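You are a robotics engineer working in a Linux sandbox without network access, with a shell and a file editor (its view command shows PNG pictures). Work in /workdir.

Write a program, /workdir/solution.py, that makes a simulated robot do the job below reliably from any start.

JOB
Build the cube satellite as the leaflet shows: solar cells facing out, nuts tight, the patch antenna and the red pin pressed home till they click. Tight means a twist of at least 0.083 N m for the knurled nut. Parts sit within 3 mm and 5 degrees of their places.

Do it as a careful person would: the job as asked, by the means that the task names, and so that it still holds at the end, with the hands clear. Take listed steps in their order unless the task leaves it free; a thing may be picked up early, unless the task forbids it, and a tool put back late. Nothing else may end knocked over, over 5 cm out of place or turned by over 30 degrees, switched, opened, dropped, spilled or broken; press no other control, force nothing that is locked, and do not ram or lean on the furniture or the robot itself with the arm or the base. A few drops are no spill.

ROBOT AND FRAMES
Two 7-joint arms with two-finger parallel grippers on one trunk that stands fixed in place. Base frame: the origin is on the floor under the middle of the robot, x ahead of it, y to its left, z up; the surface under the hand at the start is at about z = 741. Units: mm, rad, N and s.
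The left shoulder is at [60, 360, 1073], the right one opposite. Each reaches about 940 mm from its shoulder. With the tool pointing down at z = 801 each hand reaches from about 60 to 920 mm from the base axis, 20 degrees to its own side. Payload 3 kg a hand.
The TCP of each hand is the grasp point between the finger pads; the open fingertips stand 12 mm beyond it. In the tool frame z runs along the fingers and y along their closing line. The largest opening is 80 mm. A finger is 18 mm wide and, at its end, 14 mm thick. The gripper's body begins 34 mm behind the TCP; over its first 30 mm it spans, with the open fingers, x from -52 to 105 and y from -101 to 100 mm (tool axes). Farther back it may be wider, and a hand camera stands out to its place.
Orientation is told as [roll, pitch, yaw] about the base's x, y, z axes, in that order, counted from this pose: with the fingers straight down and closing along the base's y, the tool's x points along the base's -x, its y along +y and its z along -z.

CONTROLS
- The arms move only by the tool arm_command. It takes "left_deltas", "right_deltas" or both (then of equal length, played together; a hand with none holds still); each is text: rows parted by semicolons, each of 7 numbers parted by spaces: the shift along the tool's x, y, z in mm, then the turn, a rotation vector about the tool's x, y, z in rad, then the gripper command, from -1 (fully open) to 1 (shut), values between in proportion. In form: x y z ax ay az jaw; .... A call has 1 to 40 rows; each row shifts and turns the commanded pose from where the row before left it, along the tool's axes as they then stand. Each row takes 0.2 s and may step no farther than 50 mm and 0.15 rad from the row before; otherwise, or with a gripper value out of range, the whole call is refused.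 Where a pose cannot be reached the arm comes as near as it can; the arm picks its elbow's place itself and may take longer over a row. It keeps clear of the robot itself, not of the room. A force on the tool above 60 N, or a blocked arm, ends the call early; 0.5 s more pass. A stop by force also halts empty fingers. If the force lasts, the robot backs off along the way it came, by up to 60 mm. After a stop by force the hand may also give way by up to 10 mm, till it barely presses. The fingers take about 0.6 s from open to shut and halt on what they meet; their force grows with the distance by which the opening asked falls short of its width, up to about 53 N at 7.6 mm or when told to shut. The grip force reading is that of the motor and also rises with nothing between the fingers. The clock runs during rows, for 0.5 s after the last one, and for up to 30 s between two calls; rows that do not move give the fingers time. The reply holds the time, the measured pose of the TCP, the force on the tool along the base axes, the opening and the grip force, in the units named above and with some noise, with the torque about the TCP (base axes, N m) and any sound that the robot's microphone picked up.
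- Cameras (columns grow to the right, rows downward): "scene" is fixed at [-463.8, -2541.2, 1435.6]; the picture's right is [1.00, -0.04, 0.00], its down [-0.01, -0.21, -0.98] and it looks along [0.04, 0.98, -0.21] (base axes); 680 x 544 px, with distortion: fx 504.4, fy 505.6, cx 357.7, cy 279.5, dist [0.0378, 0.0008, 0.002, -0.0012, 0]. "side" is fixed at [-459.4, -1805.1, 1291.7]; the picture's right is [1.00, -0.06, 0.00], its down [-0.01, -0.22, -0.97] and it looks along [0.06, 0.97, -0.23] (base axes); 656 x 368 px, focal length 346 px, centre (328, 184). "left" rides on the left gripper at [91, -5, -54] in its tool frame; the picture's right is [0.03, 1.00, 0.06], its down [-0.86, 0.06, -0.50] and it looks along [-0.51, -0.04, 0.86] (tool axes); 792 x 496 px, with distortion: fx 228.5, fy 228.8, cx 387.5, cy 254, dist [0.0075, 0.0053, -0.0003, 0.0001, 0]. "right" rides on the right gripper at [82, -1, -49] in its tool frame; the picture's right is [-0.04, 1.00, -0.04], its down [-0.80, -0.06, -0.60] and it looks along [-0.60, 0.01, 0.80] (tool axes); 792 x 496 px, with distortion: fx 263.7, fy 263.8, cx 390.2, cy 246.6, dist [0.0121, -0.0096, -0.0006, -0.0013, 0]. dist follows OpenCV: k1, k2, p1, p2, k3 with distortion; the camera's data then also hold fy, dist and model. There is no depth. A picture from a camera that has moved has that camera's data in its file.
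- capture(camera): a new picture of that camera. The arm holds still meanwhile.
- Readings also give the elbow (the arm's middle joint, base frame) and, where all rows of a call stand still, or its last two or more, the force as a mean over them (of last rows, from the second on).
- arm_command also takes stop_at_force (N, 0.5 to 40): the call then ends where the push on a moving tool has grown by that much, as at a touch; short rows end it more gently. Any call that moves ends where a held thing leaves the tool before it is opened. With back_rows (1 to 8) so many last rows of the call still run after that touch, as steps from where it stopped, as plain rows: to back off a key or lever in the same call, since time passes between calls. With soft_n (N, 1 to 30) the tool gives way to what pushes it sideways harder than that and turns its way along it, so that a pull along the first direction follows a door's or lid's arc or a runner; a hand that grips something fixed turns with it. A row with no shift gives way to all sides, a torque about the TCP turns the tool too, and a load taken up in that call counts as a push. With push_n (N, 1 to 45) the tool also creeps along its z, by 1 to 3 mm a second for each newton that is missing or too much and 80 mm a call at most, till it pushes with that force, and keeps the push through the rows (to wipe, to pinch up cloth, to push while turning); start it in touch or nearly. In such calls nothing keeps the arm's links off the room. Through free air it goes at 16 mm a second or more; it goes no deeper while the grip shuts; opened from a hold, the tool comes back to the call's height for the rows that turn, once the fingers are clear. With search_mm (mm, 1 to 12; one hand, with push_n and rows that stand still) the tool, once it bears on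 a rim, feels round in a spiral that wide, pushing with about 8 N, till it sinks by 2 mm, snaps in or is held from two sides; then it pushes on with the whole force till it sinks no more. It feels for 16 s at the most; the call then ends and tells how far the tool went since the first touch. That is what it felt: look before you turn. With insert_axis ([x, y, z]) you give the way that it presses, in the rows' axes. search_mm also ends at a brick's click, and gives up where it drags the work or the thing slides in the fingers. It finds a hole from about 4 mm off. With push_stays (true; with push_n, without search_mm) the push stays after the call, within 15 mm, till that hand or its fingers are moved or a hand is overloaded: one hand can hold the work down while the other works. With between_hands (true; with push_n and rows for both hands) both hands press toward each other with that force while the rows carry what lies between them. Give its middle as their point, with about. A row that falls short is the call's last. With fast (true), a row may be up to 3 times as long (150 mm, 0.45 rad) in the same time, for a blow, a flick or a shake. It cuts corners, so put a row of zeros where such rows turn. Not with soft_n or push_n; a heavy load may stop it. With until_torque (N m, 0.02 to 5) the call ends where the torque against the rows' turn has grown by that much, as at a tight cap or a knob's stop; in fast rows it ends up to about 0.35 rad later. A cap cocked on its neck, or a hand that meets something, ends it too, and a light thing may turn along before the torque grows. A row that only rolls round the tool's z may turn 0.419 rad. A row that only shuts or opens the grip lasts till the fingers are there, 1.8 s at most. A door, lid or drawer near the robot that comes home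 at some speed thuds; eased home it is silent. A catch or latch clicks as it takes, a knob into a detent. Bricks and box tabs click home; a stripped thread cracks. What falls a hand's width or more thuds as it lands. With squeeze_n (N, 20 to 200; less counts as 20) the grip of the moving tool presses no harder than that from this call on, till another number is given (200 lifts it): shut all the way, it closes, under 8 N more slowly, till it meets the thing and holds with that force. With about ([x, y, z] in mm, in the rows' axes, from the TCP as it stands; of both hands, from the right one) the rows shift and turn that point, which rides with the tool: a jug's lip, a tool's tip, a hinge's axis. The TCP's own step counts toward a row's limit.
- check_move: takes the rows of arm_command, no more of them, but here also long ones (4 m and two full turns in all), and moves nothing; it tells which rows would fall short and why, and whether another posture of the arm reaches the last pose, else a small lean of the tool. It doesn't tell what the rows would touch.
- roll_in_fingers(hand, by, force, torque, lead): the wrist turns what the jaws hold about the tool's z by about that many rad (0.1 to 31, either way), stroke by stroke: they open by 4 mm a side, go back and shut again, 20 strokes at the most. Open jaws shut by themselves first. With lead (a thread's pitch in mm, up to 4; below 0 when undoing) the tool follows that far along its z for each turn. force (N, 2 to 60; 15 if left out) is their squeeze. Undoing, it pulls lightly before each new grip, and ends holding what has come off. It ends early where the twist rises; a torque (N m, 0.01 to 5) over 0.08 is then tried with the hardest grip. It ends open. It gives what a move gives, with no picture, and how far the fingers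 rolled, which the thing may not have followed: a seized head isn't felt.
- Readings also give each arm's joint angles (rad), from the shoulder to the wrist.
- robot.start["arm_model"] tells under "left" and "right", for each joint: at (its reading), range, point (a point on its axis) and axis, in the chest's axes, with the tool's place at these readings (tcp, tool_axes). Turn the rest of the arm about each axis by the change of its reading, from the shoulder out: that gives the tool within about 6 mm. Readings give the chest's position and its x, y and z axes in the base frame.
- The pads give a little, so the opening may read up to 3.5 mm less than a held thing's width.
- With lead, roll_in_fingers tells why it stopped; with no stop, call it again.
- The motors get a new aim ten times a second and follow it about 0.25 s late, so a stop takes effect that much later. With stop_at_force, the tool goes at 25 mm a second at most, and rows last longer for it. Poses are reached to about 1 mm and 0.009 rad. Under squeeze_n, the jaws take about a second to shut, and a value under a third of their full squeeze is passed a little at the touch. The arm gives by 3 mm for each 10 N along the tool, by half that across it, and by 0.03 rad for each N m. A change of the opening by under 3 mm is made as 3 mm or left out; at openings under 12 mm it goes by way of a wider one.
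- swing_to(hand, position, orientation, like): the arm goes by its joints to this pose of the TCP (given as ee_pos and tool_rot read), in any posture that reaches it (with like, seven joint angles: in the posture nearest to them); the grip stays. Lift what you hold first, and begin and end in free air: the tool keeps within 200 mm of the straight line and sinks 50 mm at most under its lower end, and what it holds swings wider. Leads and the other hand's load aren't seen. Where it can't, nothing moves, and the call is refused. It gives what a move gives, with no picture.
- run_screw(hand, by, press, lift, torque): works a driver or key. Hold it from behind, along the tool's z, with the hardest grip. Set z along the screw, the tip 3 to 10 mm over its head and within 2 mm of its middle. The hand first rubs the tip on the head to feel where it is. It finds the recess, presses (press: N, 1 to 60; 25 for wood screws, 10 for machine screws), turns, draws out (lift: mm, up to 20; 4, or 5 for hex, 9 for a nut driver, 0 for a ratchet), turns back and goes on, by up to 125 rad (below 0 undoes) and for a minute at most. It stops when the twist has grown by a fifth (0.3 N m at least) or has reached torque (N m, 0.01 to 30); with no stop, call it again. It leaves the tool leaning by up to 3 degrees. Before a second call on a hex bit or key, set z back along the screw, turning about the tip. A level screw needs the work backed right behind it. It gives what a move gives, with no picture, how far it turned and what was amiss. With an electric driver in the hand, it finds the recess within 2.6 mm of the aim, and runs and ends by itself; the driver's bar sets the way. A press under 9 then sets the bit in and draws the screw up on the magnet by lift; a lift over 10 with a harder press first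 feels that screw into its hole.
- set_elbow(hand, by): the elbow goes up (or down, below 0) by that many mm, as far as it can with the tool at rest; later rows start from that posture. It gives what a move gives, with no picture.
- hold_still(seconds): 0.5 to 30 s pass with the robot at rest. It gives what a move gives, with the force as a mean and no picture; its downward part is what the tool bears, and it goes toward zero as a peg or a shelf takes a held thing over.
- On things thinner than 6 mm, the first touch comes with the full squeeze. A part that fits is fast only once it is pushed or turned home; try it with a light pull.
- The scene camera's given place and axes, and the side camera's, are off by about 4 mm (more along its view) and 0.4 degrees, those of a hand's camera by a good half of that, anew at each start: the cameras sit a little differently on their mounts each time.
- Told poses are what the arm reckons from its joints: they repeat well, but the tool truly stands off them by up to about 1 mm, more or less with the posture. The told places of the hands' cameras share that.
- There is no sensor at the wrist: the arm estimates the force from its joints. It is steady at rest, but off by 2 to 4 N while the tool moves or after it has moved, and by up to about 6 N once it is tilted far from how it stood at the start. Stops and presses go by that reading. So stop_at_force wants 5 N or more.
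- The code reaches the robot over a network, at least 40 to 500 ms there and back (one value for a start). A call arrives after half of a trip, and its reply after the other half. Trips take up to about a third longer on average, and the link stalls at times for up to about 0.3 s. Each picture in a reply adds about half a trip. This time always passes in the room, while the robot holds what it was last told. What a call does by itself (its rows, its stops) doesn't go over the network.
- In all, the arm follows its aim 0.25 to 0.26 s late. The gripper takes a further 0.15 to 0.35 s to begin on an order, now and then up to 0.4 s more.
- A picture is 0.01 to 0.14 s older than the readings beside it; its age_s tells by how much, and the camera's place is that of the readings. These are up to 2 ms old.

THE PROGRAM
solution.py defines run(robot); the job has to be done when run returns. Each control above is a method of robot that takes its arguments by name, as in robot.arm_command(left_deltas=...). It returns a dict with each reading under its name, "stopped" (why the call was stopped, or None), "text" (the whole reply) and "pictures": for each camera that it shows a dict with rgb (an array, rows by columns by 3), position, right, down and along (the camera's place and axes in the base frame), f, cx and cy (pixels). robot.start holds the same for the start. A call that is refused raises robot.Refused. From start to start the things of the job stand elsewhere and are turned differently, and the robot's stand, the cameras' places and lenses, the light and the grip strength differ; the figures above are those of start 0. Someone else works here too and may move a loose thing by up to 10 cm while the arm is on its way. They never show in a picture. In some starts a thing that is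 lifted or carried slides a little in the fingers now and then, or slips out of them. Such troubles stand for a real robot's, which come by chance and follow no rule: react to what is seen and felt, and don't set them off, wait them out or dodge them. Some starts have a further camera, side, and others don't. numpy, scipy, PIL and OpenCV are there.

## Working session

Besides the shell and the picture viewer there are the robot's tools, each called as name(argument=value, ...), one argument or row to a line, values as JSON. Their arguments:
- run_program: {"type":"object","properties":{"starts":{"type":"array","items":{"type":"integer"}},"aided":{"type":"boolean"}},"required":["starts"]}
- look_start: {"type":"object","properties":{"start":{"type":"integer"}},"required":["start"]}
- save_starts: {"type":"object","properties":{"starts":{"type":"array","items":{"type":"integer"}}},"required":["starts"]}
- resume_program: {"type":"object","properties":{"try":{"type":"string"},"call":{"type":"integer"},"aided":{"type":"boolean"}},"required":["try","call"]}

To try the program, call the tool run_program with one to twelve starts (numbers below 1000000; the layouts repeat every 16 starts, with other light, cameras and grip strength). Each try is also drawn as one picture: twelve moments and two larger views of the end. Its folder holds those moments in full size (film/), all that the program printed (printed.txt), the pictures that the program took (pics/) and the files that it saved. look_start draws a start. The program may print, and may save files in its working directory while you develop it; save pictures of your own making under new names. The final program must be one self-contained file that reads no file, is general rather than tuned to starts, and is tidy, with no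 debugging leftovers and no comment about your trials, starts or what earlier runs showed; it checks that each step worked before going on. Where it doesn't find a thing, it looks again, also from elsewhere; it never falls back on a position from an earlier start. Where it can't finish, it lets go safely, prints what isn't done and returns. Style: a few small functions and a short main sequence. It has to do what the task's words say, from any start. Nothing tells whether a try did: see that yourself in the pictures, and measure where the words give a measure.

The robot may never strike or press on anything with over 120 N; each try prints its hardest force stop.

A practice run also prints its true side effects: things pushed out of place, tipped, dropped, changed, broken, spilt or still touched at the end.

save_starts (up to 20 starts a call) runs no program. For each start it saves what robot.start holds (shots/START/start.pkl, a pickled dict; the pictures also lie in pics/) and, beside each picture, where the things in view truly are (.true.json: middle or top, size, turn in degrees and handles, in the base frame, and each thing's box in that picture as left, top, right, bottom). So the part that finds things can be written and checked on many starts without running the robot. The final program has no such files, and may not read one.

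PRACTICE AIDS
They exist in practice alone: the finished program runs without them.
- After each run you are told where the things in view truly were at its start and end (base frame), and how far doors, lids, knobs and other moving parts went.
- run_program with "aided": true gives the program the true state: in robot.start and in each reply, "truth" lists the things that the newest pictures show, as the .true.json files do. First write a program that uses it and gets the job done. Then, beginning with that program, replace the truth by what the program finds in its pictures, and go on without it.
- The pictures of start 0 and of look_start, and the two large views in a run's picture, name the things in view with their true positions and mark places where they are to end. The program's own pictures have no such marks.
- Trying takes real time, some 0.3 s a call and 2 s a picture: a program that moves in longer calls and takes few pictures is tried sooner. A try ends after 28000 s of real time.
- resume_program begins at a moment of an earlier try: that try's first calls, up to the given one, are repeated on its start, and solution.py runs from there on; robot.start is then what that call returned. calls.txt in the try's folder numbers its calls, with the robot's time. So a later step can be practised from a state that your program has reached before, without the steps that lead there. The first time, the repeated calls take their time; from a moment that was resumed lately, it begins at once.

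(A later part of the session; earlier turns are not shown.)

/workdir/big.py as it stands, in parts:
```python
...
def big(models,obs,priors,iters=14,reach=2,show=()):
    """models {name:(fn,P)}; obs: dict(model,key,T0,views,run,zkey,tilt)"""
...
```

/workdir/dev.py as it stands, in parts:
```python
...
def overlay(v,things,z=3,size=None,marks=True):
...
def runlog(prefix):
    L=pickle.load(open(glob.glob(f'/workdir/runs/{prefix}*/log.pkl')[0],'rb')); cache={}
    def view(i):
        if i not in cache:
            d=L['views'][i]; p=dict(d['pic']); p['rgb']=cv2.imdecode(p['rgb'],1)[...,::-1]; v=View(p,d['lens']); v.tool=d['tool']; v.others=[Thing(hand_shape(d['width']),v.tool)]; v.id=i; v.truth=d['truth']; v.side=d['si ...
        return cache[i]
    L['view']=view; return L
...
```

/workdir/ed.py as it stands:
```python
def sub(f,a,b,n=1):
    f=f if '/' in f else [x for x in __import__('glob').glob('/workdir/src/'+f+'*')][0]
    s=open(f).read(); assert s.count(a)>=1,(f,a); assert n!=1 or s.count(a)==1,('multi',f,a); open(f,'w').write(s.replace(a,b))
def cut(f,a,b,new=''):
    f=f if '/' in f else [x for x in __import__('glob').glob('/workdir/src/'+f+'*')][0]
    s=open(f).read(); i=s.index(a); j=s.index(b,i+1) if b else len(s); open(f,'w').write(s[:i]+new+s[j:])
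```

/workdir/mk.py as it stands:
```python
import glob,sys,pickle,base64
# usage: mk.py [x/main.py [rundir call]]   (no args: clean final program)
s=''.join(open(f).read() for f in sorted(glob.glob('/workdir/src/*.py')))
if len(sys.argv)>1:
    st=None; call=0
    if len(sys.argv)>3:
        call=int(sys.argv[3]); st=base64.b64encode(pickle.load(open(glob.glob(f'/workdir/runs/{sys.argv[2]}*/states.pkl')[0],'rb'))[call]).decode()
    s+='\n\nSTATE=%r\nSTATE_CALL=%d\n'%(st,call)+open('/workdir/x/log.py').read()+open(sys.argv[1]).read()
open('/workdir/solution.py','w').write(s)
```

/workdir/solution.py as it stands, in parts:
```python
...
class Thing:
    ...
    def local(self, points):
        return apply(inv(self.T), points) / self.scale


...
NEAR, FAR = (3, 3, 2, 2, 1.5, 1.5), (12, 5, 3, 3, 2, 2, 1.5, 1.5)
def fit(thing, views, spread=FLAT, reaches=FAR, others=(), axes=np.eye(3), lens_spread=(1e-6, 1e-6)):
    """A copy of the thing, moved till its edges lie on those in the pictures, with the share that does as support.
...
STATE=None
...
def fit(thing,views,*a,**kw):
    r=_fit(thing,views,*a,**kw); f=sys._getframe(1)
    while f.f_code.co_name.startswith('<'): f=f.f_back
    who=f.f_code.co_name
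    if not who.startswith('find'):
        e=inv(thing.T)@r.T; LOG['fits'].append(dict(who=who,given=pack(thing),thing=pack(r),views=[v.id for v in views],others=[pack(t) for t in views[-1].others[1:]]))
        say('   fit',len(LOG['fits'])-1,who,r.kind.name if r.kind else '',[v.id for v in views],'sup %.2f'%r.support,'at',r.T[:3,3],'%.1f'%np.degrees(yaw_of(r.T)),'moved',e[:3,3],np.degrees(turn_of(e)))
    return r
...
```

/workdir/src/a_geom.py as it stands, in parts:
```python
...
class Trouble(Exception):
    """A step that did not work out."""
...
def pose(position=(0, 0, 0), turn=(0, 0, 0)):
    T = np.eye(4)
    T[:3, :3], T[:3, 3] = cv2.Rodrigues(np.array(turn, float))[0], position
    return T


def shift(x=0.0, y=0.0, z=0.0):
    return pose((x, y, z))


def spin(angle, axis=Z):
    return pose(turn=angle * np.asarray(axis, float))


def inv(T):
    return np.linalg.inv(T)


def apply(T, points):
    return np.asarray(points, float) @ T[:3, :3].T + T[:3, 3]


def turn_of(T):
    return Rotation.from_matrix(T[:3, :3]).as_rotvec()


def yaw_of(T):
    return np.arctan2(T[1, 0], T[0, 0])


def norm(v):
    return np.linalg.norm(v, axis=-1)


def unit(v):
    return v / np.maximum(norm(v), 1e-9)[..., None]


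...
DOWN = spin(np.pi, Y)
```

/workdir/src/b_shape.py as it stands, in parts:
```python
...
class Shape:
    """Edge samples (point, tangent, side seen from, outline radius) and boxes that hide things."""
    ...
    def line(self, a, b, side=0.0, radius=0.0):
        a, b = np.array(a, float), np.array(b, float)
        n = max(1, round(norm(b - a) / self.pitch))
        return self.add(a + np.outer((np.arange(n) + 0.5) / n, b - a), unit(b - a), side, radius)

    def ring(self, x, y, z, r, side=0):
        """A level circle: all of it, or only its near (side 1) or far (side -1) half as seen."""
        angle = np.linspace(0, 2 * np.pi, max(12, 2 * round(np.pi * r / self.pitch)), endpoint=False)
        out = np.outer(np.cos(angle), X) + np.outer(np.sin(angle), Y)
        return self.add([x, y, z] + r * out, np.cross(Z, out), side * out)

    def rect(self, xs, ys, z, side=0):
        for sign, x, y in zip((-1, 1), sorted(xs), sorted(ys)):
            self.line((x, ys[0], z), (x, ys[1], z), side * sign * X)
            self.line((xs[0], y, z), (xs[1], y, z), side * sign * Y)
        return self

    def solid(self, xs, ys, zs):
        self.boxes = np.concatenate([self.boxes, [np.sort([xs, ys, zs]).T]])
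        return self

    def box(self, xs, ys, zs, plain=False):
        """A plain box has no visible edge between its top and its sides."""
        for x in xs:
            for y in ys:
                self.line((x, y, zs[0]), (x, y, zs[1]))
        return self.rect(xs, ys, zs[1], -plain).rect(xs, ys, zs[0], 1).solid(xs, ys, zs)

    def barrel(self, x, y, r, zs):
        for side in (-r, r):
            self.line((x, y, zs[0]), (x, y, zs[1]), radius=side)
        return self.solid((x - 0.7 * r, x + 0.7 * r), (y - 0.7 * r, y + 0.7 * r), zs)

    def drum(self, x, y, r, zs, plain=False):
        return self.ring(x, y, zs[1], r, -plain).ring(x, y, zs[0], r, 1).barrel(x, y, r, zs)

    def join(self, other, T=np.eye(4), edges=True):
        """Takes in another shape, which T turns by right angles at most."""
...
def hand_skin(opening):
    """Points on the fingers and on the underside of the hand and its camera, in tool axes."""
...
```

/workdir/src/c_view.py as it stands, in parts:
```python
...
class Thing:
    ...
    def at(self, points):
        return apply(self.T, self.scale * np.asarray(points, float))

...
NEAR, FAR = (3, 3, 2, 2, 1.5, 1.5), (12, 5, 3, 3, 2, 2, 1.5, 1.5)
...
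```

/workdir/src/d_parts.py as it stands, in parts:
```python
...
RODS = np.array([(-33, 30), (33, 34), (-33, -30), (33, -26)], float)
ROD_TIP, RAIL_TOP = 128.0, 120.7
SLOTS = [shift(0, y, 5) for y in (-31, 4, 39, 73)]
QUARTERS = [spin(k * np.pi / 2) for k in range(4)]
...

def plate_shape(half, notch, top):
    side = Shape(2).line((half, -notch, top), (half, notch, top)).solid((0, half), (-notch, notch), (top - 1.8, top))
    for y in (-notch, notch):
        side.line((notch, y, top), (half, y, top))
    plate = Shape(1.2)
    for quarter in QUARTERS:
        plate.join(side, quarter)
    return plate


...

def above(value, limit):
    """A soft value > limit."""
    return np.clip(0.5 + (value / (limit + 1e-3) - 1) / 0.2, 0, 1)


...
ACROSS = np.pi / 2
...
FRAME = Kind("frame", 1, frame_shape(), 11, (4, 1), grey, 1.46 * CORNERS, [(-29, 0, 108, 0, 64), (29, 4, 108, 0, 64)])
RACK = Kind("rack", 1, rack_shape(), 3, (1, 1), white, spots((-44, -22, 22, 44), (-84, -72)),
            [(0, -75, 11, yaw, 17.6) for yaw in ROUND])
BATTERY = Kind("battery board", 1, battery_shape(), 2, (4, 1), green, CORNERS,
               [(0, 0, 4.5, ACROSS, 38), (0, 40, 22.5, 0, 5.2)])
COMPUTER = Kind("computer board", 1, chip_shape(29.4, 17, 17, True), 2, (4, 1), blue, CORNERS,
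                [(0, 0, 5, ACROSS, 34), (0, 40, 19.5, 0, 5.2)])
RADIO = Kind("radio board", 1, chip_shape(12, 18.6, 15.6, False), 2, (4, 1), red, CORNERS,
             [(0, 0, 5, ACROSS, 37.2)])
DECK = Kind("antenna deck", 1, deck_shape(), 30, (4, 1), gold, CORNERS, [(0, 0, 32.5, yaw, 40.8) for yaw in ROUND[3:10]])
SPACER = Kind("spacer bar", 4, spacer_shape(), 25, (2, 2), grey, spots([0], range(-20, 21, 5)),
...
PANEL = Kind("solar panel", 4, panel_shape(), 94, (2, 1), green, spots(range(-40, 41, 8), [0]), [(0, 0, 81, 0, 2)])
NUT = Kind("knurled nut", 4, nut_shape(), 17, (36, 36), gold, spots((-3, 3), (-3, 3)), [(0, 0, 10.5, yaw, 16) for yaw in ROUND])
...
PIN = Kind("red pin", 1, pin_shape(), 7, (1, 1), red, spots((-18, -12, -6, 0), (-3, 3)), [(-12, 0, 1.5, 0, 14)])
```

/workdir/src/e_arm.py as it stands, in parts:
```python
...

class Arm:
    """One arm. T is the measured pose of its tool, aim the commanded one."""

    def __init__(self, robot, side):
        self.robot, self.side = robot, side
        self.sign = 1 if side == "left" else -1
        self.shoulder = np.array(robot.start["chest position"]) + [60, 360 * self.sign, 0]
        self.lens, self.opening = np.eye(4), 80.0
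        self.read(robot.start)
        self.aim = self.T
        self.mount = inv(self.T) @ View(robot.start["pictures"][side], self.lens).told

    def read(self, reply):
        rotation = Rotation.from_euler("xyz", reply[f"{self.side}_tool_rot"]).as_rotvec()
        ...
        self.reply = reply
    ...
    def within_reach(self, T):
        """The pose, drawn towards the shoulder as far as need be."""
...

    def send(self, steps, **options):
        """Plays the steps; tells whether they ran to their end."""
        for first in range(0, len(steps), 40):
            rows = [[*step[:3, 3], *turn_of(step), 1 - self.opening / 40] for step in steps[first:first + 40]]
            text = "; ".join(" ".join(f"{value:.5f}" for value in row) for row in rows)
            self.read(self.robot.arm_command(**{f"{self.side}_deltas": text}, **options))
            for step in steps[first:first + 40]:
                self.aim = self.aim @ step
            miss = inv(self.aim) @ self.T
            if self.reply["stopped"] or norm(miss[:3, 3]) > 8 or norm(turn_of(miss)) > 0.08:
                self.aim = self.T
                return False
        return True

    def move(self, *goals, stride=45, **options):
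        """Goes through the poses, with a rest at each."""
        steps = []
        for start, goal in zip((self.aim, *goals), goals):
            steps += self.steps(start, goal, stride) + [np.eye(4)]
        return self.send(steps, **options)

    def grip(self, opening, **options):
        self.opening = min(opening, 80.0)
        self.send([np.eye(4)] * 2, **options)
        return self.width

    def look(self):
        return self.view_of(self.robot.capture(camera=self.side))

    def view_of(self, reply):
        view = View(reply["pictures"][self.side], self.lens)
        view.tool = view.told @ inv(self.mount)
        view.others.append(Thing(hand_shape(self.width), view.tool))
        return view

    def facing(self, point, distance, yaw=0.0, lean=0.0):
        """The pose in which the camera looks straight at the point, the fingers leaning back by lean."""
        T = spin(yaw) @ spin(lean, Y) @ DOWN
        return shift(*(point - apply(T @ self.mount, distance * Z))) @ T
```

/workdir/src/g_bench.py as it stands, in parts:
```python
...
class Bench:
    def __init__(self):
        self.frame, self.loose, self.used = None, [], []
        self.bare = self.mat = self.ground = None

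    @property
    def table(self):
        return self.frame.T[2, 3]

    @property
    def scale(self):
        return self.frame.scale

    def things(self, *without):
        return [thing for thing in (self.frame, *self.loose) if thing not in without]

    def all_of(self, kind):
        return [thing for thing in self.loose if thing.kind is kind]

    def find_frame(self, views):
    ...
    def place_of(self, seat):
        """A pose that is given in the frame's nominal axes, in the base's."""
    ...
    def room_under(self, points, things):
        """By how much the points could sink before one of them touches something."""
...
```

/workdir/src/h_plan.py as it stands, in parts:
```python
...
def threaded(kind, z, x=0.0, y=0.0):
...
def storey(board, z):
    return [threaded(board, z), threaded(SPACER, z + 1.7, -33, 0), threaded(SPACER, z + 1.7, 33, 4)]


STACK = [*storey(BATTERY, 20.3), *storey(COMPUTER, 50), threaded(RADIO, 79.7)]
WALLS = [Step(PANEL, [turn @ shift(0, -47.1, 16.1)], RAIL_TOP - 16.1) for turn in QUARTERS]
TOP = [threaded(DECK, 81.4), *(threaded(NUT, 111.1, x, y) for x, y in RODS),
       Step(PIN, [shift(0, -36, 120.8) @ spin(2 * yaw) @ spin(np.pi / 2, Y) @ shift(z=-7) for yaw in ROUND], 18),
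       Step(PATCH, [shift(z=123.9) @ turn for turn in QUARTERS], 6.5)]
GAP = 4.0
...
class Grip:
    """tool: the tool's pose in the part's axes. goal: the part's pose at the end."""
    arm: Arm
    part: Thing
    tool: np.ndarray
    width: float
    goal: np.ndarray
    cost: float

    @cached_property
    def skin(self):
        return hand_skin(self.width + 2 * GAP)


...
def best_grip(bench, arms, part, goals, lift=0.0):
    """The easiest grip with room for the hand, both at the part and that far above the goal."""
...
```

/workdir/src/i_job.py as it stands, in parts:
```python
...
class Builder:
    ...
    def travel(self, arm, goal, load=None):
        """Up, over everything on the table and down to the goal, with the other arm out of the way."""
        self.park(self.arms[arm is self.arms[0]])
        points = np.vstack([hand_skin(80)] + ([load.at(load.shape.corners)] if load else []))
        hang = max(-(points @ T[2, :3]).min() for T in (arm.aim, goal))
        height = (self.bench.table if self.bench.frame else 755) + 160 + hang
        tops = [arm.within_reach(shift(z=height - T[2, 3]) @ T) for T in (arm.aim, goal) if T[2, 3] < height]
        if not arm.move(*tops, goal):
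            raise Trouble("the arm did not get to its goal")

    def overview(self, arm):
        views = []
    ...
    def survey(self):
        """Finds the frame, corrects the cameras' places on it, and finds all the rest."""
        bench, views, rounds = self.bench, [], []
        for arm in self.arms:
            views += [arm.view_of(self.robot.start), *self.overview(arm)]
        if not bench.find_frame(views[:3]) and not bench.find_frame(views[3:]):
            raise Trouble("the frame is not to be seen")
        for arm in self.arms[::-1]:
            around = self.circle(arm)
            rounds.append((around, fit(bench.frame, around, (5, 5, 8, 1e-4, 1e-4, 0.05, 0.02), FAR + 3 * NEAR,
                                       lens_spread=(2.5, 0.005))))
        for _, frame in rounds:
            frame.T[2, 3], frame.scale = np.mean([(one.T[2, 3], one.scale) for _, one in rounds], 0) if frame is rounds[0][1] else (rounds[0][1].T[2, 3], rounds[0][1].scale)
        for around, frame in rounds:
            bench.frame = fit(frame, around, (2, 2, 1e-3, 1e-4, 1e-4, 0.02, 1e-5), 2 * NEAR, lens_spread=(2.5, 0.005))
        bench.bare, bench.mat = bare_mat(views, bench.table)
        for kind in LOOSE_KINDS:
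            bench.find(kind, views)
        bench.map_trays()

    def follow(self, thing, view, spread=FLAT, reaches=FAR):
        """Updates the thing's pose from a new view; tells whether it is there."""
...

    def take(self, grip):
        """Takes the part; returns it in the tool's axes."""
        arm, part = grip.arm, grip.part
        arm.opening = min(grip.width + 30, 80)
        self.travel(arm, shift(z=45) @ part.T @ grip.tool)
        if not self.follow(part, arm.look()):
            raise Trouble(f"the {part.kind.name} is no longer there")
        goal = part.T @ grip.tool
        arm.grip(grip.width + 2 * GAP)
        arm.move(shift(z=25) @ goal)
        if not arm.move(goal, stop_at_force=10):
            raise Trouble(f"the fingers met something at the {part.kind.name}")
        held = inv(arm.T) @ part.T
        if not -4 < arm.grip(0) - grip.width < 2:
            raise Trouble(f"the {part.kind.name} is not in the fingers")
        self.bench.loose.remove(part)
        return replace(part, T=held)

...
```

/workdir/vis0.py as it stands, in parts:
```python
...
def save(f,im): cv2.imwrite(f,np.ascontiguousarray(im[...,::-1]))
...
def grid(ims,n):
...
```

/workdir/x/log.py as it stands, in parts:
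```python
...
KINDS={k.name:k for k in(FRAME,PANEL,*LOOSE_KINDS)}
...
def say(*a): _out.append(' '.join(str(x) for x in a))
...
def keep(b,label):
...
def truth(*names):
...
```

```bash
cd /workdir
python3 - <<'E'
from ed import *
cut('d_','def plate_shape','def above','''def plate_shape(half, notch, zs, plain):
    side = Shape(2).solid((0, half), (-notch, notch), zs)
    for z, seen in zip(zs, (1, -plain)):
        side.line((half, -notch, z), (half, notch, z), seen * X)
        for sign in (-1, 1):
            side.line((notch, sign * notch, z), (half, sign * notch, z), seen * sign * Y)
    plate = Shape(1.2)
    for quarter in QUARTERS:
        plate.join(side, quarter)
    return plate


def board_shape(header):
    board = plate_shape(44, 40, (0, 1.8), True).join(Shape(2).box((-23.9, 23.9), (37.3, 42.5), (1.8, header), True))
    for x, y in RODS:
        board.ring(x, y, 2, 4.65).ring(x, y, 2, 2.25)
    return board


def battery_shape():
    cells = Shape(2).barrel(-9.5, 12.3, 9.4, (-30, 30)).barrel(9.5, 12.3, 9.4, (-30, 30))
    holder = Shape(2).rect((-19.8, 19.8), (-30.9, 30.9), 1.8, 1).solid((-19.8, 19.8), (-30.9, 30.9), (1.8, 11))
    return board_shape(29.3).join(cells, spin(np.pi / 2, X)).join(holder)


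def chip_shape(header, x, y, plain):
    return board_shape(header).join(Shape(2).box((-x, x), (-y, y), (1.8, 15.5), plain))


def deck_shape():
    deck = plate_shape(50, 40.9, (26.9, 30.4), False).join(Shape(2).drum(0, 0, 21.2, (30.4, 41.6)))
    deck.rect((-2.85, 2.85), (-2.85, 2.85), 48.9).solid((-2.85, 2.85), (-2.85, 2.85), (41.6, 48.9))
    deck.drum(0, -36, 5.9, (30.4, 35.9)).ring(0, -36, 35.9, 3.7)
    for x, y in RODS:
        deck.ring(x, y, 30.4, 2.2).solid((x - 4, x + 4), (y - 4, y + 4), (0, 27))
    return deck


def spacer_shape():
    spacer = Shape(1.5).solid((-3, 3), (-26, 26), (0, 23.6))
    for side in (-1, 1):
        spacer.ring(0, 30 * side, 27.6, 5).ring(0, 30 * side, 27, 2.35).line((3 * side, -24, 23.6), (3 * side, 24, 23.6))
        spacer.solid((-4, 4), (26 * side, 34 * side), (0, 27))
    return spacer


def panel_shape():
    flat = Shape(2).rect((-44, 44), (0, 94), 0).solid((-44, 44), (0, 94), (-0.8, 0.8))
    for side in (-1, 1):
        flat.line((36 * side, 15, 1), (36 * side, 79, 1), Z).line((-28, 47 + 40 * side, 1), (28, 47 + 40 * side, 1), Z)
    return Shape().join(flat, spin(np.pi / 2, X))


def rack_shape(slots):
    rack = Shape(3).box((-50, 50), (-90, 90), (0, 4), True).solid((-30, 30), (-50, 85), (4, 24))
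    for slot in slots:
        rack.join(panel_shape(), slot)
    return rack.join(Shape(1.5).drum(0, -75, 8.8, (4, 24)).ring(0, -75, 24, 2.8))


def nut_shape():
    return Shape(1).ring(0, 0, 16.8, 7.5).ring(0, 0, 16.8, 2.2).solid((-5.3, 5.3), (-5.3, 5.3), (0, 16.8))


def patch_shape():
    return Shape(1.5).box((-12.5, 12.5), (-12.5, 12.5), (0, 11.8)).rect((-9, 9), (-9, 9), 11.9)


def pin_shape():
    upright = Shape(1).barrel(0, 0, 2.1, (5, 20)).barrel(0, 0, 7, (-20.5, 2.5))
    return Shape().join(upright.ring(0, 0, -21.3, 6.5).ring(0, 0, 3.9, 6.5), shift(z=7) @ spin(np.pi / 2, Y))


''')
sub('d_','rack_shape(), 3','rack_shape(SLOTS), 3')
sub('d_','chip_shape(29.4, 17, 17, True)','chip_shape(29.3, 17.9, 17.9, True)')
sub('d_','chip_shape(12, 18.6, 15.6, False)','chip_shape(10.8, 18.8, 19.8, False)')
sub('d_','ACROSS, 38)','ACROSS, 39.6)'); sub('d_','ACROSS, 34)','ACROSS, 35.8)'); sub('d_','ACROSS, 37.2)','ACROSS, 37.6)'); sub('d_','(0, 0, 32.5, yaw, 40.8)','(0, 0, 33, yaw, 42.4)')
sub('h_','z + 1.7, -33','z + 1.6, -33'); sub('h_','z + 1.7, 33','z + 1.6, 33')
sub('h_','storey(BATTERY, 20.3), *storey(COMPUTER, 50), threaded(RADIO, 79.7)','storey(BATTERY, 22), *storey(COMPUTER, 51.6), threaded(RADIO, 81.2)')
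sub('h_','DECK, 81.4','DECK, 82.8'); sub('h_','NUT, 111.1','NUT, 113.2'); sub('h_','-36, 120.8','-36, 122.6'); sub('h_','z=123.9) @ turn for turn in QUARTERS], 6.5','z=124.4) @ turn for turn in QUARTERS], 7.3')
E
cat > u5.py <<'E'
from big import *
from u4 import fs
def rack(px,py0,py1,pt,ty,tr,tz,ti,bx,by,bz,s0,s1,sz,w,th,cx,c0,c1,tilt):
    r=Shape(3).box((-px,px),(py0,py1),(0,pt),True).solid((-bx,bx),(by,85),(pt,bz)).line((-bx,by,pt),(bx,by,pt),-Y).line((-bx,by,bz),(bx,by,bz))
    r.join(Shape(1.5).drum(0,ty,tr,(pt,tz)).ring(0,ty,tz,ti))
    f=Shape(2).rect((-w,w),(0,94),th,-1).rect((-w,w),(0,94),-th,1).solid((-w,w),(0,94),(-th,th))
    for side,c in((-1,c0),(1,c1)): f.line((cx*side,15,th),(cx*side,79,th),Z).line((-28,c,th),(28,c,th),Z)
    for k in range(4):
        e=Shape().join(f,shift(0,s0+k*s1,sz)@spin(np.pi/2+tilt/94,X)); r.edges=np.vstack([r.edges,e.edges]); r.solid((-w+1,w-1),(s0+k*s1+tilt/2-.3,s0+k*s1+tilt/2+.3),(sz,sz+92))
    return r
M={'rack':(rack,dict(px=50,py0=-90,py1=90,pt=4,ty=-75,tr=8.8,tz=24,ti=2.8,bx=30,by=-45,bz=22,s0=-31,s1=34.7,sz=5,w=44,th=1,cx=36,c0=7,c1=87,tilt=0))}
obs=[]; pri={}
for r,s,z in(('011_start22',120.45,749.85),('011_start21',127.65,750.3)):
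    L=runlog(r); pri[r]=dict(s=(s/130,.0003),table=(z,.1))
    for t,ids in L['sets']:
        if t['kind'] in M: obs.append(dict(model=t['kind'],key=t['kind'],T0=t['T'],views=[L['view'](i) for i in ids],run=r,zkey='table'))
        elif t['kind']!='red pin': M[t['kind']+'_']=(lambda k=t['kind']:KINDS[k].shape,{}); obs.append(dict(model=t['kind']+'_',key=t['kind'],T0=t['T'],views=[L['view'](i) for i in ids],run=r,zkey='floor'))
x,idx=big(M,obs,pri,20)
save('v/t.png',grid([overlay(v,[o['thing']],size=400) for o in obs if o['model']=='rack' for v in o['views'][1:]],4))
E
export OMP_NUM_THREADS=1; python3 u5.py | head -9
cat > x/m3.py <<'E'
def main(b):
    a=b.arms[1]; R=b.robot; rng=np.random.default_rng(0)
    G=shift(600,-150,1000)@spin(.4)@DOWN; a.move(G)
    for k in range(8):
        T=shift(*rng.normal(0,2 if k%2 else .4,3))@G@pose(turn=rng.normal(0,.005,3)); t0=a.reply['time_s']
        a.read(R.swing_to(hand='right',position=list(T[:3,3]),orientation=list(Rotation.from_matrix((T@inv(DOWN))[:3,:3]).as_euler('xyz')),like=a.reply['right_joint angles']))
        e=inv(T)@a.T; a.aim=T; dt=a.reply['time_s']-t0; T2=shift(z=-10)@T; a.move(T2); e2=inv(T2)@a.T; a.move(T)
        print(e[:3,3],(1e3*turn_of(e)).round(),round(dt,1),e2[:3,3],(1e3*turn_of(e2)).round())
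E
python3 mk.py x/m3.py
```

```text
rack 0.37 px=49.80 py0=-90.09? py1=89.53? pt=4.40? ty=-74.54? tr=8.88 tz=24.30? ti=2.71 bx=30.00? by=-45.12? bz=22.00? s0=-30.80? s1=34.56 sz=4.45 w=43.81 th=0.91 cx=35.89 c0=7.00? c1=87.20 tilt=-0.39
battery board_ 0.76 
computer board_ 0.77 
radio board_ 0.76 
antenna deck_ 0.64 
spacer bar_ 0.89 
knurled nut_ 0.52 
patch antenna_ 0.76 
('s', '011_start22') [120.455] [120.45]
```

View /workdir/v/t.png

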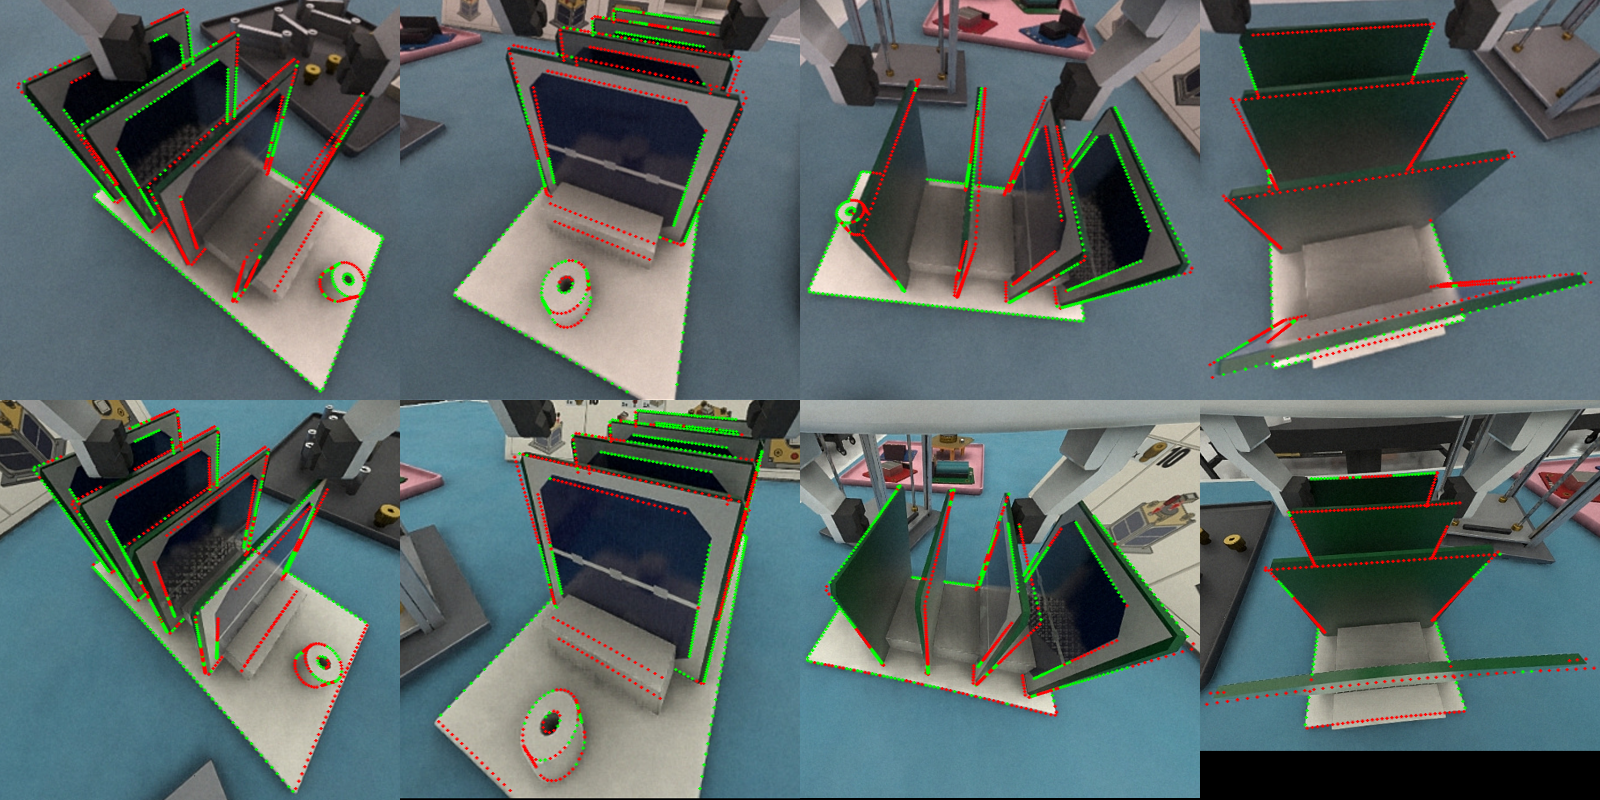

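run_program(
  starts=[22],
  aided=true,
)

```text
start 22: the program ran to its end; ended at 32 s after 25 calls; force stops 0; side effects: none; picture: runs/012_start22/film.png
truly, at the start (base frame, mm): satellite frame middle [688.0, 39.0, 809.0], turned -88.0 degrees; battery board middle [886.0, 323.0, 767.0], turned -74.0 degrees; spacer bar middle [830.0, -350.0, 767.0], turned 102.0 degrees; spacer bar middle [809.0, -387.0, 767.0], turned 66.0 degrees; computer board middle [889.0, 186.0, 767.0], turned -55.0 degrees; spacer bar middle [782.0, -433.0, 767.0], turned -88.0 degrees; spacer bar middle [805.0, -471.0, 767.0], turned -55.0 degrees; radio board middle [747.0, 202.0, 761.0], turned -33.0 degrees; antenna deck middle [764.0, 367.0, 776.0], turned -2.0 degrees; solar panel middle [715.0, -170.0, 798.0], turned -94.0 degrees; solar panel middle [747.0, -172.0, 798.0], turned -94.0 degrees; solar panel middle [780.0, -174.0, 798.0], turned -94.0 degrees; solar panel middle [812.0, -177.0, 798.0], turned -94.0 degrees; knurled nut middle [762.0, -332.0, 762.0], turned -23.0 degrees; knurled nut middle [750.0, -363.0, 762.0], turned 69.0 degrees; knurled nut middle [737.0, -391.0, 762.0], turned 107.0 degrees
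truly, at the end (base frame, mm): satellite frame middle [688.0, 39.0, 809.0], turned -88.0 degrees; battery board middle [886.0, 323.0, 767.0], turned -74.0 degrees; spacer bar middle [830.0, -350.0, 767.0], turned 102.0 degrees; spacer bar middle [809.0, -387.0, 767.0], turned 66.0 degrees; computer board middle [889.0, 186.0, 767.0], turned -55.0 degrees; spacer bar middle [782.0, -433.0, 767.0], turned -88.0 degrees; spacer bar middle [805.0, -471.0, 767.0], turned -55.0 degrees; radio board middle [747.0, 202.0, 761.0], turned -33.0 degrees; antenna deck middle [764.0, 367.0, 776.0], turned -2.0 degrees; solar panel middle [715.0, -170.0, 798.0], turned -94.0 degrees; solar panel middle [747.0, -172.0, 798.0], turned -94.0 degrees; solar panel middle [780.0, -174.0, 798.0], turned -94.0 degrees; solar panel middle [812.0, -177.0, 798.0], turned -94.0 degrees; knurled nut middle [762.0, -332.0, 762.0], turned -23.0 degrees; knurled nut middle [750.0, -363.0, 762.0], turned 69.0 degrees; knurled nut middle [737.0, -391.0, 762.0], turned 107.0 degrees
[ 0.3   0.18 -0.04] [-4. -1. -2.] 1.1 [0.13 0.33 0.26] [-4. -1. -2.]
[ 0.31 -0.19  0.09] [ 3. -1. -0.] 1.1 [ 0.17 -0.13 -0.41] [ 3. -1. -0.]
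[-0.15  0.03  0.  ] [ 1. -1.  2.] 1.2 [-0.21 -0.1   0.  ] [ 1. -1.  2.]
[-0.3  -0.   -0.06] [-2.  3. -2.] 1.2 [-0.25  0.13  0.14] [-2.  2. -2.]
[0.16 0.03 0.1 ] [ 1. -2. -1.] 1.1 [0.16 0.03 0.6 ] [ 1. -2. -1.]
[0.34 0.17 0.18] [ 2. -1. -2.] 1.2 [ 0.11 -0.04  0.18] [ 2. -3. -2.]
[ 0.02 -0.48 -0.18] [-2.  4.  1.] 1.1 [ 0.13 -0.22 -0.09] [-0. -3.  1.]
[ 0.7   0.11 -0.27] [ 5. -4. -1.] 1.1 [0.61 0.07 0.03] [ 5. -4. -1.]
```

```bash
cd /workdir && ls -l --time-style=full-iso runs/011_start2*/{solution.py,log.txt} | awk '{print $7,$9}'; cat > u6.py <<'E'
from big import *
def panel(w,h,th,gw,gh,cx,c1,ch):
    f=Shape(2).rect((-w,w),(0,h),th,-1).rect((-w,w),(0,h),-th,1).solid((-w,w),(0,h),(-th,th))
    for s in(-1,1): f.line((cx*s,15,th),(cx*s,79,th),Z).line((gw*s,2,th),(gw*s,92,th),Z).line((cx*s,c1-ch,th),((cx-ch)*s,c1,th),Z)
    f.line((-28,c1,th),(28,c1,th),Z).line((-42,gh,th),(42,gh,th),Z)
    return Shape().join(f,spin(np.pi/2,X))
M={'panel':(panel,dict(w=44,h=94,th=1.2,gw=43,gh=93,cx=36,c1=88,ch=8))}
obs=[]; pri={}
for r,s,z in(('011_start22',120.45,749.85),('011_start21',127.65,750.3)):
    L=runlog(r); pri[r]=dict(s=(s/130,.0003),table=(z,.1),slot=(z+4.5,.5))
    for t,ids in L['sets']:
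        if t['kind']=='rack':
            R=Thing(rack_shape([]),t['T'],s/130); S=panel(**M['panel'][1]); P=[Thing(S,R.T@shift(*R.scale*q[:3,3]),R.scale) for q in SLOTS]
            for k,p in enumerate(P):
                V=[v for v in map(L['view'],ids) if p.local(v.T[:3,3])[1]<-12]; oth=[R]+[o for o in P if o is not p]
                q=max([fit(replace(p,T=p.T@shift(dx)@spin(a,X)),V,(2,.5,.3,.02,1e-4,.01,1e-5),FAR[1:],oth,p.T[:3,:3]) for a in(-.025,.025) for dx in(-2,0,2)],key=lambda t:t.support); e=inv(R.T)@q.T; print('%.2f'%q.support,e[:3,3]/R.scale,np.degrees(turn_of(e))); p.T=q.T
                obs.append(dict(model='panel',key=k,T0=p.T,views=V,run=r,zkey='slot',tilt=.01,others=oth))
        elif t['kind']!='red pin': M[t['kind']+'_']=(lambda k=t['kind']:KINDS[k].shape,{}); obs.append(dict(model=t['kind']+'_',key=t['kind'],T0=t['T'],views=[L['view'](i) for i in ids],run=r,zkey='floor'))
x,idx=big(M,obs,pri,20); print([x[i] for k,i in idx.items() if k[0]=='slot'])
save('v/t.png',grid([overlay(max(o['views'],key=lambda v:-o['thing'].local(v.T[:3,3])[1]),[o['thing']],size=520) for o in obs if o['model']=='panel' and o['key']==0],4))
E
export OMP_NUM_THREADS=1; python3 u6.py | grep -v "_ 0\|^("
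```

```text
07:44:01.745566597 runs/011_start21/log.txt
07:39:31.403214221 runs/011_start21/solution.py
07:46:25.498303739 runs/011_start22/log.txt
07:39:31.518028734 runs/011_start22/solution.py
0.61 [  0.103 -30.365   4.553] [ 1.731 -0.001 -0.05 ]
0.62 [-1.659  4.46   4.41 ] [1.521 0.004 0.354]
0.57 [ 0.55  39.165  3.885] [-0.182  0.002 -0.174]
0.62 [-0.324 72.891  4.275] [-0.462 -0.002  0.13 ]
0.65 [  0.932 -31.514   5.24 ] [-1.558  0.    -0.009]
0.68 [1.748 3.97  5.057] [ 1.571 -0.002 -0.147]
0.63 [-0.243 39.203  5.045] [ 2.162 -0.001 -0.111]
0.59 [ 1.074 73.125  4.805] [ 0.806 -0.007 -0.545]
panel 0.74 w=43.67 h=94.03? th=1.03 gw=43.82 gh=92.90? cx=35.68 c1=87.51? ch=8.32
view sd [0.048 0.054 0.047]
[array([754.003]), array([755.196])]
```

View /workdir/v/t.png

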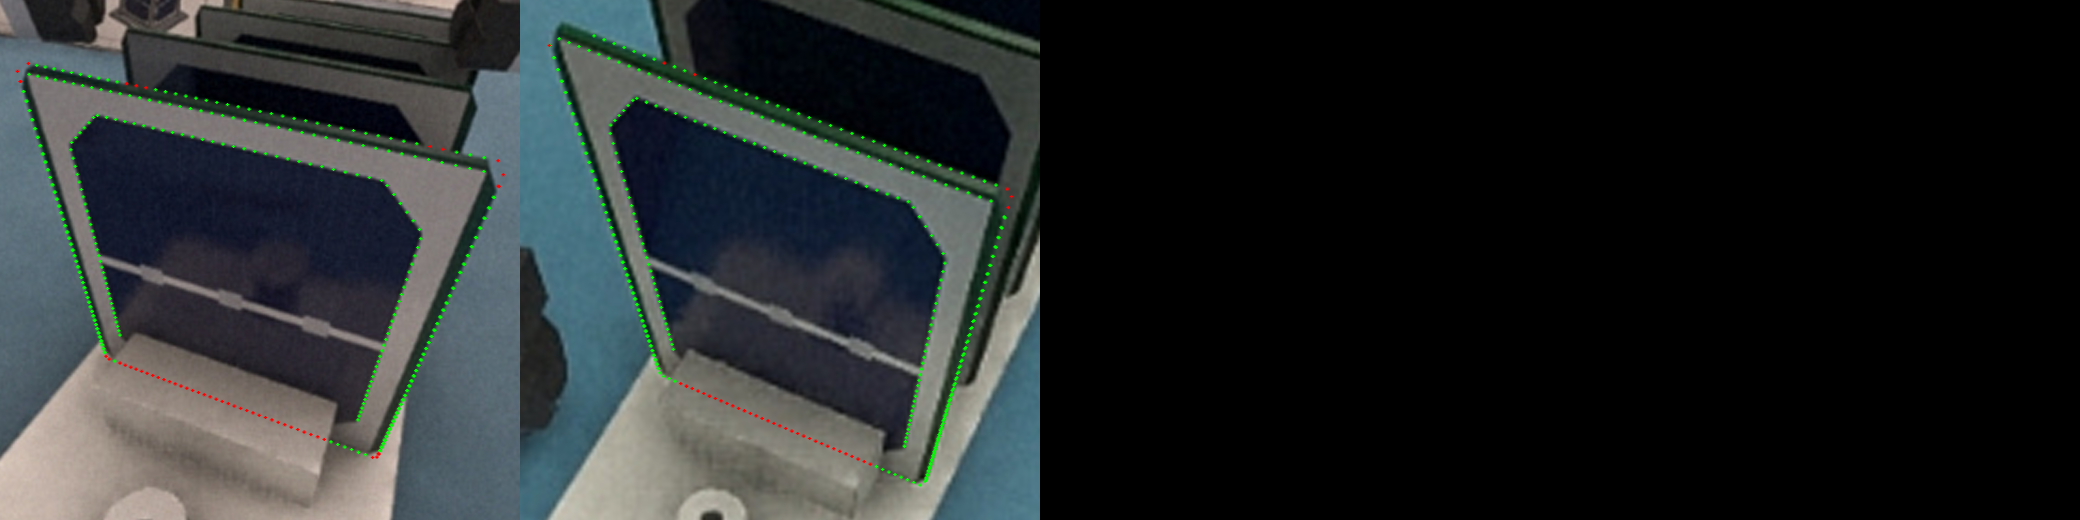

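```bash
cd /workdir && python3 - <<'E'
from ed import *
cut('d_','def panel_shape','def nut_shape','''def panel_shape():
    flat = Shape(2).solid((-43.8, 43.8), (0, 93.7), (-1, 1)).line((-27, 87.3, 1), (27, 87.3, 1), Z)
    for side in (-1, 1):
        flat.rect((-43.8, 43.8), (0, 93.7), -side, side).line((35.7 * side, 15, 1), (35.7 * side, 79, 1), Z)
        flat.line((35.7 * side, 79, 1), (27.4 * side, 87.3, 1), Z)
    return Shape().join(flat, spin(np.pi / 2, X))


def rack_shape(slots):
    rack = Shape(3).box((-49.8, 49.8), (-90, 90), (0, 4.3), True).solid((-30, 30), (-45, 87), (4.3, 23))
    for slot in slots:
        rack.join(Shape().solid((-46, 46), (-4, 4), (0, 94)), slot)
    return rack.join(Shape(1.5).ring(0, -74.6, 24.3, 8.9).ring(0, -74.6, 24.3, 2.7).solid((-6, 6), (-81, -68), (0, 24)))


''')
sub('d_','shift(0, y, 5) for y in (-31, 4, 39, 73)','shift(0, y, 4.6) for y in (-31, 4, 39, 73)')
cut('e_','    def send','    def grip','''    def send(self, steps, **options):
        """Plays the steps; tells whether they ran to their end."""
        for first in range(0, len(steps), 40):
            rows = [[*step[:3, 3], *turn_of(step), 1 - self.opening / 40] for step in steps[first:first + 40]]
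            text = "; ".join(" ".join(f"{value:.6f}" for value in row) for row in rows)
            self.read(self.robot.arm_command(**{f"{self.side}_deltas": text}, **options))
            if self.reply["stopped"]:
                return False
        return True

    def track(self, goal):
        """Rows add up on a pose that is not told: a Kalman filter finds it in the readings, which scatter about it."""
        back = inv(goal) @ self.aim
        A = np.kron(np.eye(2), back[:3, :3])
        A[:3, 3:] = np.cross(back[:3, 3], back[:3, :3].T).T
        miss = inv(goal) @ self.T
        miss = np.r_[miss[:3, 3], turn_of(miss)]
        doubt = A @ self.doubt @ A.T + SCATTER * (1e4 if (miss ** 2 > 9 * SCATTER.diagonal()).any() else 0.01)
        gain = doubt @ inv(doubt + SCATTER)
        self.aim, self.doubt = goal @ pose(*np.split(gain @ miss, 2)), doubt - gain @ doubt

    def move(self, *goals, stride=45, **options):
        """Goes through the poses, with a rest at each; tells whether it got there."""
        steps = []
        for start, goal in zip((self.aim, *goals), goals):
            steps += self.steps(start, goal, stride) + [np.eye(4)]
        done = self.send(steps, **options)
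        self.track(goals[-1])
        return done and norm((self.aim - goals[-1])[:3, 3]) < 0.5

    def settle(self, goal):
        if not any(self.move(goal) for _ in range(4)):
            raise Trouble("the arm did not get to its goal")

    def touch(self, way, force):
        """Goes straight on till it meets something with that force; returns how much of the way is left."""
        start, self.aim = self.aim, shift(*way) @ self.aim
        if self.send(self.steps(start, self.aim, 45) + [np.eye(4)], stop_at_force=force):
            return 0.0
        gone = unit(way) @ (self.T - start)[:3, 3]
        self.aim = shift(*gone * unit(way)) @ start
        return norm(way) - gone

''')
sub('e_','        self.aim = self.T\n        self.mount','        self.aim, self.doubt = self.T, SCATTER\n        self.mount')
sub('e_','class Arm:','SCATTER = np.diag(np.repeat([0.33, 0.003], 3) ** 2)\n\n\nclass Arm:')
sub('i_','''        if not arm.move(*tops, goal):
            raise Trouble("the arm did not get to its goal")
''','''        arm.move(*tops, goal)
        if norm((arm.T - goal)[:3, 3]) > 8:
            arm.settle(goal)
''')
cut('i_','        for _, frame in rounds:','        bench.bare','''        z, scale = np.mean([(frame.T[2, 3], frame.scale) for _, frame in rounds], 0)
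        for around, frame in rounds:
            frame.T[2, 3], frame.scale = z, scale
            bench.frame = fit(frame, around, (2, 2, 1e-3, 1e-4, 1e-4, 0.02, 1e-5), 2 * NEAR, lens_spread=(2.5, 0.005))
''')
cut('i_','    def take','','''    def next_panel(self):
        """Looks at the foremost panel in the rack from its front, and notes it as a thing of its own."""
        bench, (rack,) = self.bench, self.bench.all_of(RACK)
        slot, *behind = SLOTS[bench.used.count(PANEL):]
        middle = rack.at(slot[:3, 3] + 80 * Z)
        arm = min(self.arms, key=lambda one: norm(one.shoulder - middle))
        self.travel(arm, arm.within_reach(arm.facing(middle, 150, yaw_of(rack.T) + ACROSS)))
        view = arm.look()
        if not self.follow(rack, view):
            raise Trouble("the rack is no longer there")
        rack.shape = rack_shape(behind)
        T = rack.T @ shift(*rack.scale * slot[:3, 3])
        tries = [fit(Thing(PANEL.shape, T @ shift(x) @ spin(lean, X) @ turn, rack.scale, PANEL), [view],
                     (2, 0.5, 0.3, 0.02, 1e-4, 0.01, 1e-5), NEAR, bench.things(), T[:3, :3])
                 for x, lean, turn in product((-1.5, 1.5), (-0.025, 0, 0.025), QUARTERS[:1])]
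        bench.loose.append(max(tries, key=lambda one: one.support))

    def take(self, grip):
        """Takes the part; returns it in the tool's axes."""
        arm, part = grip.arm, grip.part
        arm.opening = min(grip.width + 30, 80)
        self.travel(arm, shift(z=45) @ part.T @ grip.tool)
        view = arm.look()
        if part.kind is not PANEL and not self.follow(part, view):
            raise Trouble(f"the {part.kind.name} is no longer there")
        arm.opening = grip.opening
        arm.settle(shift(z=25) @ part.T @ grip.tool)
        if arm.touch(-25 * Z, 10) > 1.5:
            raise Trouble(f"the fingers met something at the {part.kind.name}")
        held = inv(arm.T) @ part.T
        held[1, 3] -= (held @ grip.tool)[1, 3]
        if not -4 < arm.grip(0) - grip.width < 2:
            raise Trouble(f"the {part.kind.name} is not in the fingers")
        self.bench.loose.remove(part)
        return replace(part, T=held)

    def inspect(self, arm, load):
        """Sees how the load sits in the fingers and where the frame is."""
        view = arm.look()
        seen = fit(replace(load, T=view.tool @ load.T), [view], (1, 1, 0.3, 0.005, 0.005, 0.02, 1e-5), FAR[1:],
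                   axes=view.tool[:3, :3])
        if load.kind is not PANEL:
            load.T = inv(view.tool) @ seen.T
        view.others.append(seen)
        if not self.follow(self.bench.frame, view, (2, 2, 1e-3, 1e-4, 1e-4, 0.03, 1e-5)):
            raise Trouble("the frame is no longer there")

    def bring(self, step):
        bench = self.bench
        if step.kind is PANEL:
            self.next_panel()
        goals = [bench.place_of(seat) for seat in step.seats]
        entry = bench.scale * step.entry
        choices = [best_grip(bench, self.arms, part, goals, max(entry - 15, 0)) for part in bench.all_of(step.kind)]
        grip = min(filter(None, choices), key=lambda one: one.cost)
        arm, seat = grip.arm, next(seat for seat, goal in zip(step.seats, goals) if goal is grip.goal)
        load = self.take(grip)

        def tool_at(lift):
            return shift(z=lift) @ bench.place_of(seat) @ inv(load.T)

        self.travel(arm, tool_at(entry + 20), load)
        for x, y in (0, 0), (0, 0), (1, 0), (-1, 0), (0, 1), (0, -1):
            self.inspect(arm, load)
            arm.settle(tool_at(entry + 4) @ shift(x, y))
            lowest = max(3 - bench.room_under(apply(tool_at(0), grip.skin), bench.things()), -1)
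            left = arm.touch((lowest - entry - 4) * Z, 12)
            if lowest + left < entry - 4:
                return grip, seat, load
            arm.move(tool_at(entry + 20))
        raise Trouble(f"the {step.kind.name} does not go in")

    def leave(self, step, grip, seat):
        arm, bench = grip.arm, self.bench
        arm.grip(grip.opening)
        arm.move(shift(z=50) @ arm.aim)
        arm.grip(80)
        seen = fit(replace(grip.part, T=bench.place_of(seat)), [arm.look()], (1, 1, 3, 0.01, 0.01, 0.02, 1e-5), others=[bench.frame])
        bench.frame.shape.join(step.kind.shape, seat, edges=step.kind not in (PANEL, NUT, PIN))
        bench.used.append(step.kind)

    def mount(self, step):
        grip, seat, _ = self.bring(step)
        self.leave(step, grip, seat)
''')
sub('h_','''    @cached_property
    def skin(self):
        return hand_skin(self.width + 2 * GAP)''','''    @property
    def opening(self):
        return min(max(self.width + 2 * GAP, 12.5), 80)

    @cached_property
    def skin(self):
        return hand_skin(self.opening)''')
sub('x/log.py',"[:400])","[:400].replace('the force on the tool changed by as much as was asked; the commanded pose now lies on the row\\'s line, as far along as the tool got','FORCE'))")
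E
cat > x/m4.py <<'E'
def main(b):
    b.survey(); B=b.bench; say('table',B.table,'size',B.scale*130,[a.lens[:3,3] for a in b.arms]); keep(b,'survey')
    for i,step in enumerate(STACK+WALLS+TOP[:1]):
        b.mount(step); truth(step.kind.name,'frame'); keep(b,'step%d'%i)
E
python3 mk.py x/m4.py
cat > lg.sh <<'E'
#!/bin/bash
# lg.sh run from to : log section
sed -n "/STATE $2 /,/STATE $3 /p" runs/$1*/log.txt | tr -s ' ' | cut -c1-${4:-170}
E
chmod +x lg.sh
```

```text
(no output)
```

run_program(
  starts=[22],
  aided=true,
)

```text
start 22: the program ran to its end; ended at 487 s after 202 calls; force stops 0; side effects: none; picture: runs/013_start22/film.png
truly, at the start (base frame, mm): satellite frame middle [688.0, 39.0, 809.0], turned -88.0 degrees; battery board middle [886.0, 323.0, 767.0], turned -74.0 degrees; spacer bar middle [830.0, -350.0, 767.0], turned 102.0 degrees; spacer bar middle [809.0, -387.0, 767.0], turned 66.0 degrees; computer board middle [889.0, 186.0, 767.0], turned -55.0 degrees; spacer bar middle [782.0, -433.0, 767.0], turned -88.0 degrees; spacer bar middle [805.0, -471.0, 767.0], turned -55.0 degrees; radio board middle [747.0, 202.0, 761.0], turned -33.0 degrees; antenna deck middle [764.0, 367.0, 776.0], turned -2.0 degrees; solar panel middle [715.0, -170.0, 798.0], turned -94.0 degrees; solar panel middle [747.0, -172.0, 798.0], turned -94.0 degrees; solar panel middle [780.0, -174.0, 798.0], turned -94.0 degrees; solar panel middle [812.0, -177.0, 798.0], turned -94.0 degrees; knurled nut middle [762.0, -332.0, 762.0], turned -23.0 degrees; knurled nut middle [750.0, -363.0, 762.0], turned 69.0 degrees; knurled nut middle [737.0, -391.0, 762.0], turned 107.0 degrees
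truly, at the end (base frame, mm): satellite frame middle [688.0, 39.0, 809.0], turned -87.0 degrees; battery board middle [688.0, 39.0, 784.0], turned -87.0 degrees; radio board middle [688.0, 39.0, 833.0], turned -87.0 degrees; antenna deck middle [688.0, 39.0, 850.0], turned -87.0 degrees; solar panel middle [645.0, 37.0, 809.0], turned -87.0 degrees; solar panel middle [690.0, -5.0, 809.0], turned 3.0 degrees; knurled nut middle [762.0, -332.0, 762.0], turned -23.0 degrees; knurled nut middle [750.0, -363.0, 762.0], turned 69.0 degrees; knurled nut middle [737.0, -391.0, 762.0], turned 107.0 degrees; knurled nut middle [728.0, -440.0, 762.0], turned -114.0 degrees; patch antenna middle [678.0, -373.0, 759.0], turned 75.0 degrees; safety pin middle [851.0, -29.0, 756.0], turned -90.0 degrees; panel rack middle [740.0, -172.0, 761.0], turned -94.0 degrees; pink kit tray middle [826.0, 269.0, 756.0], turned -97.0 degrees; leaflet middle [1081.0, 58.0, 874.0], turned -88.0 degrees
```

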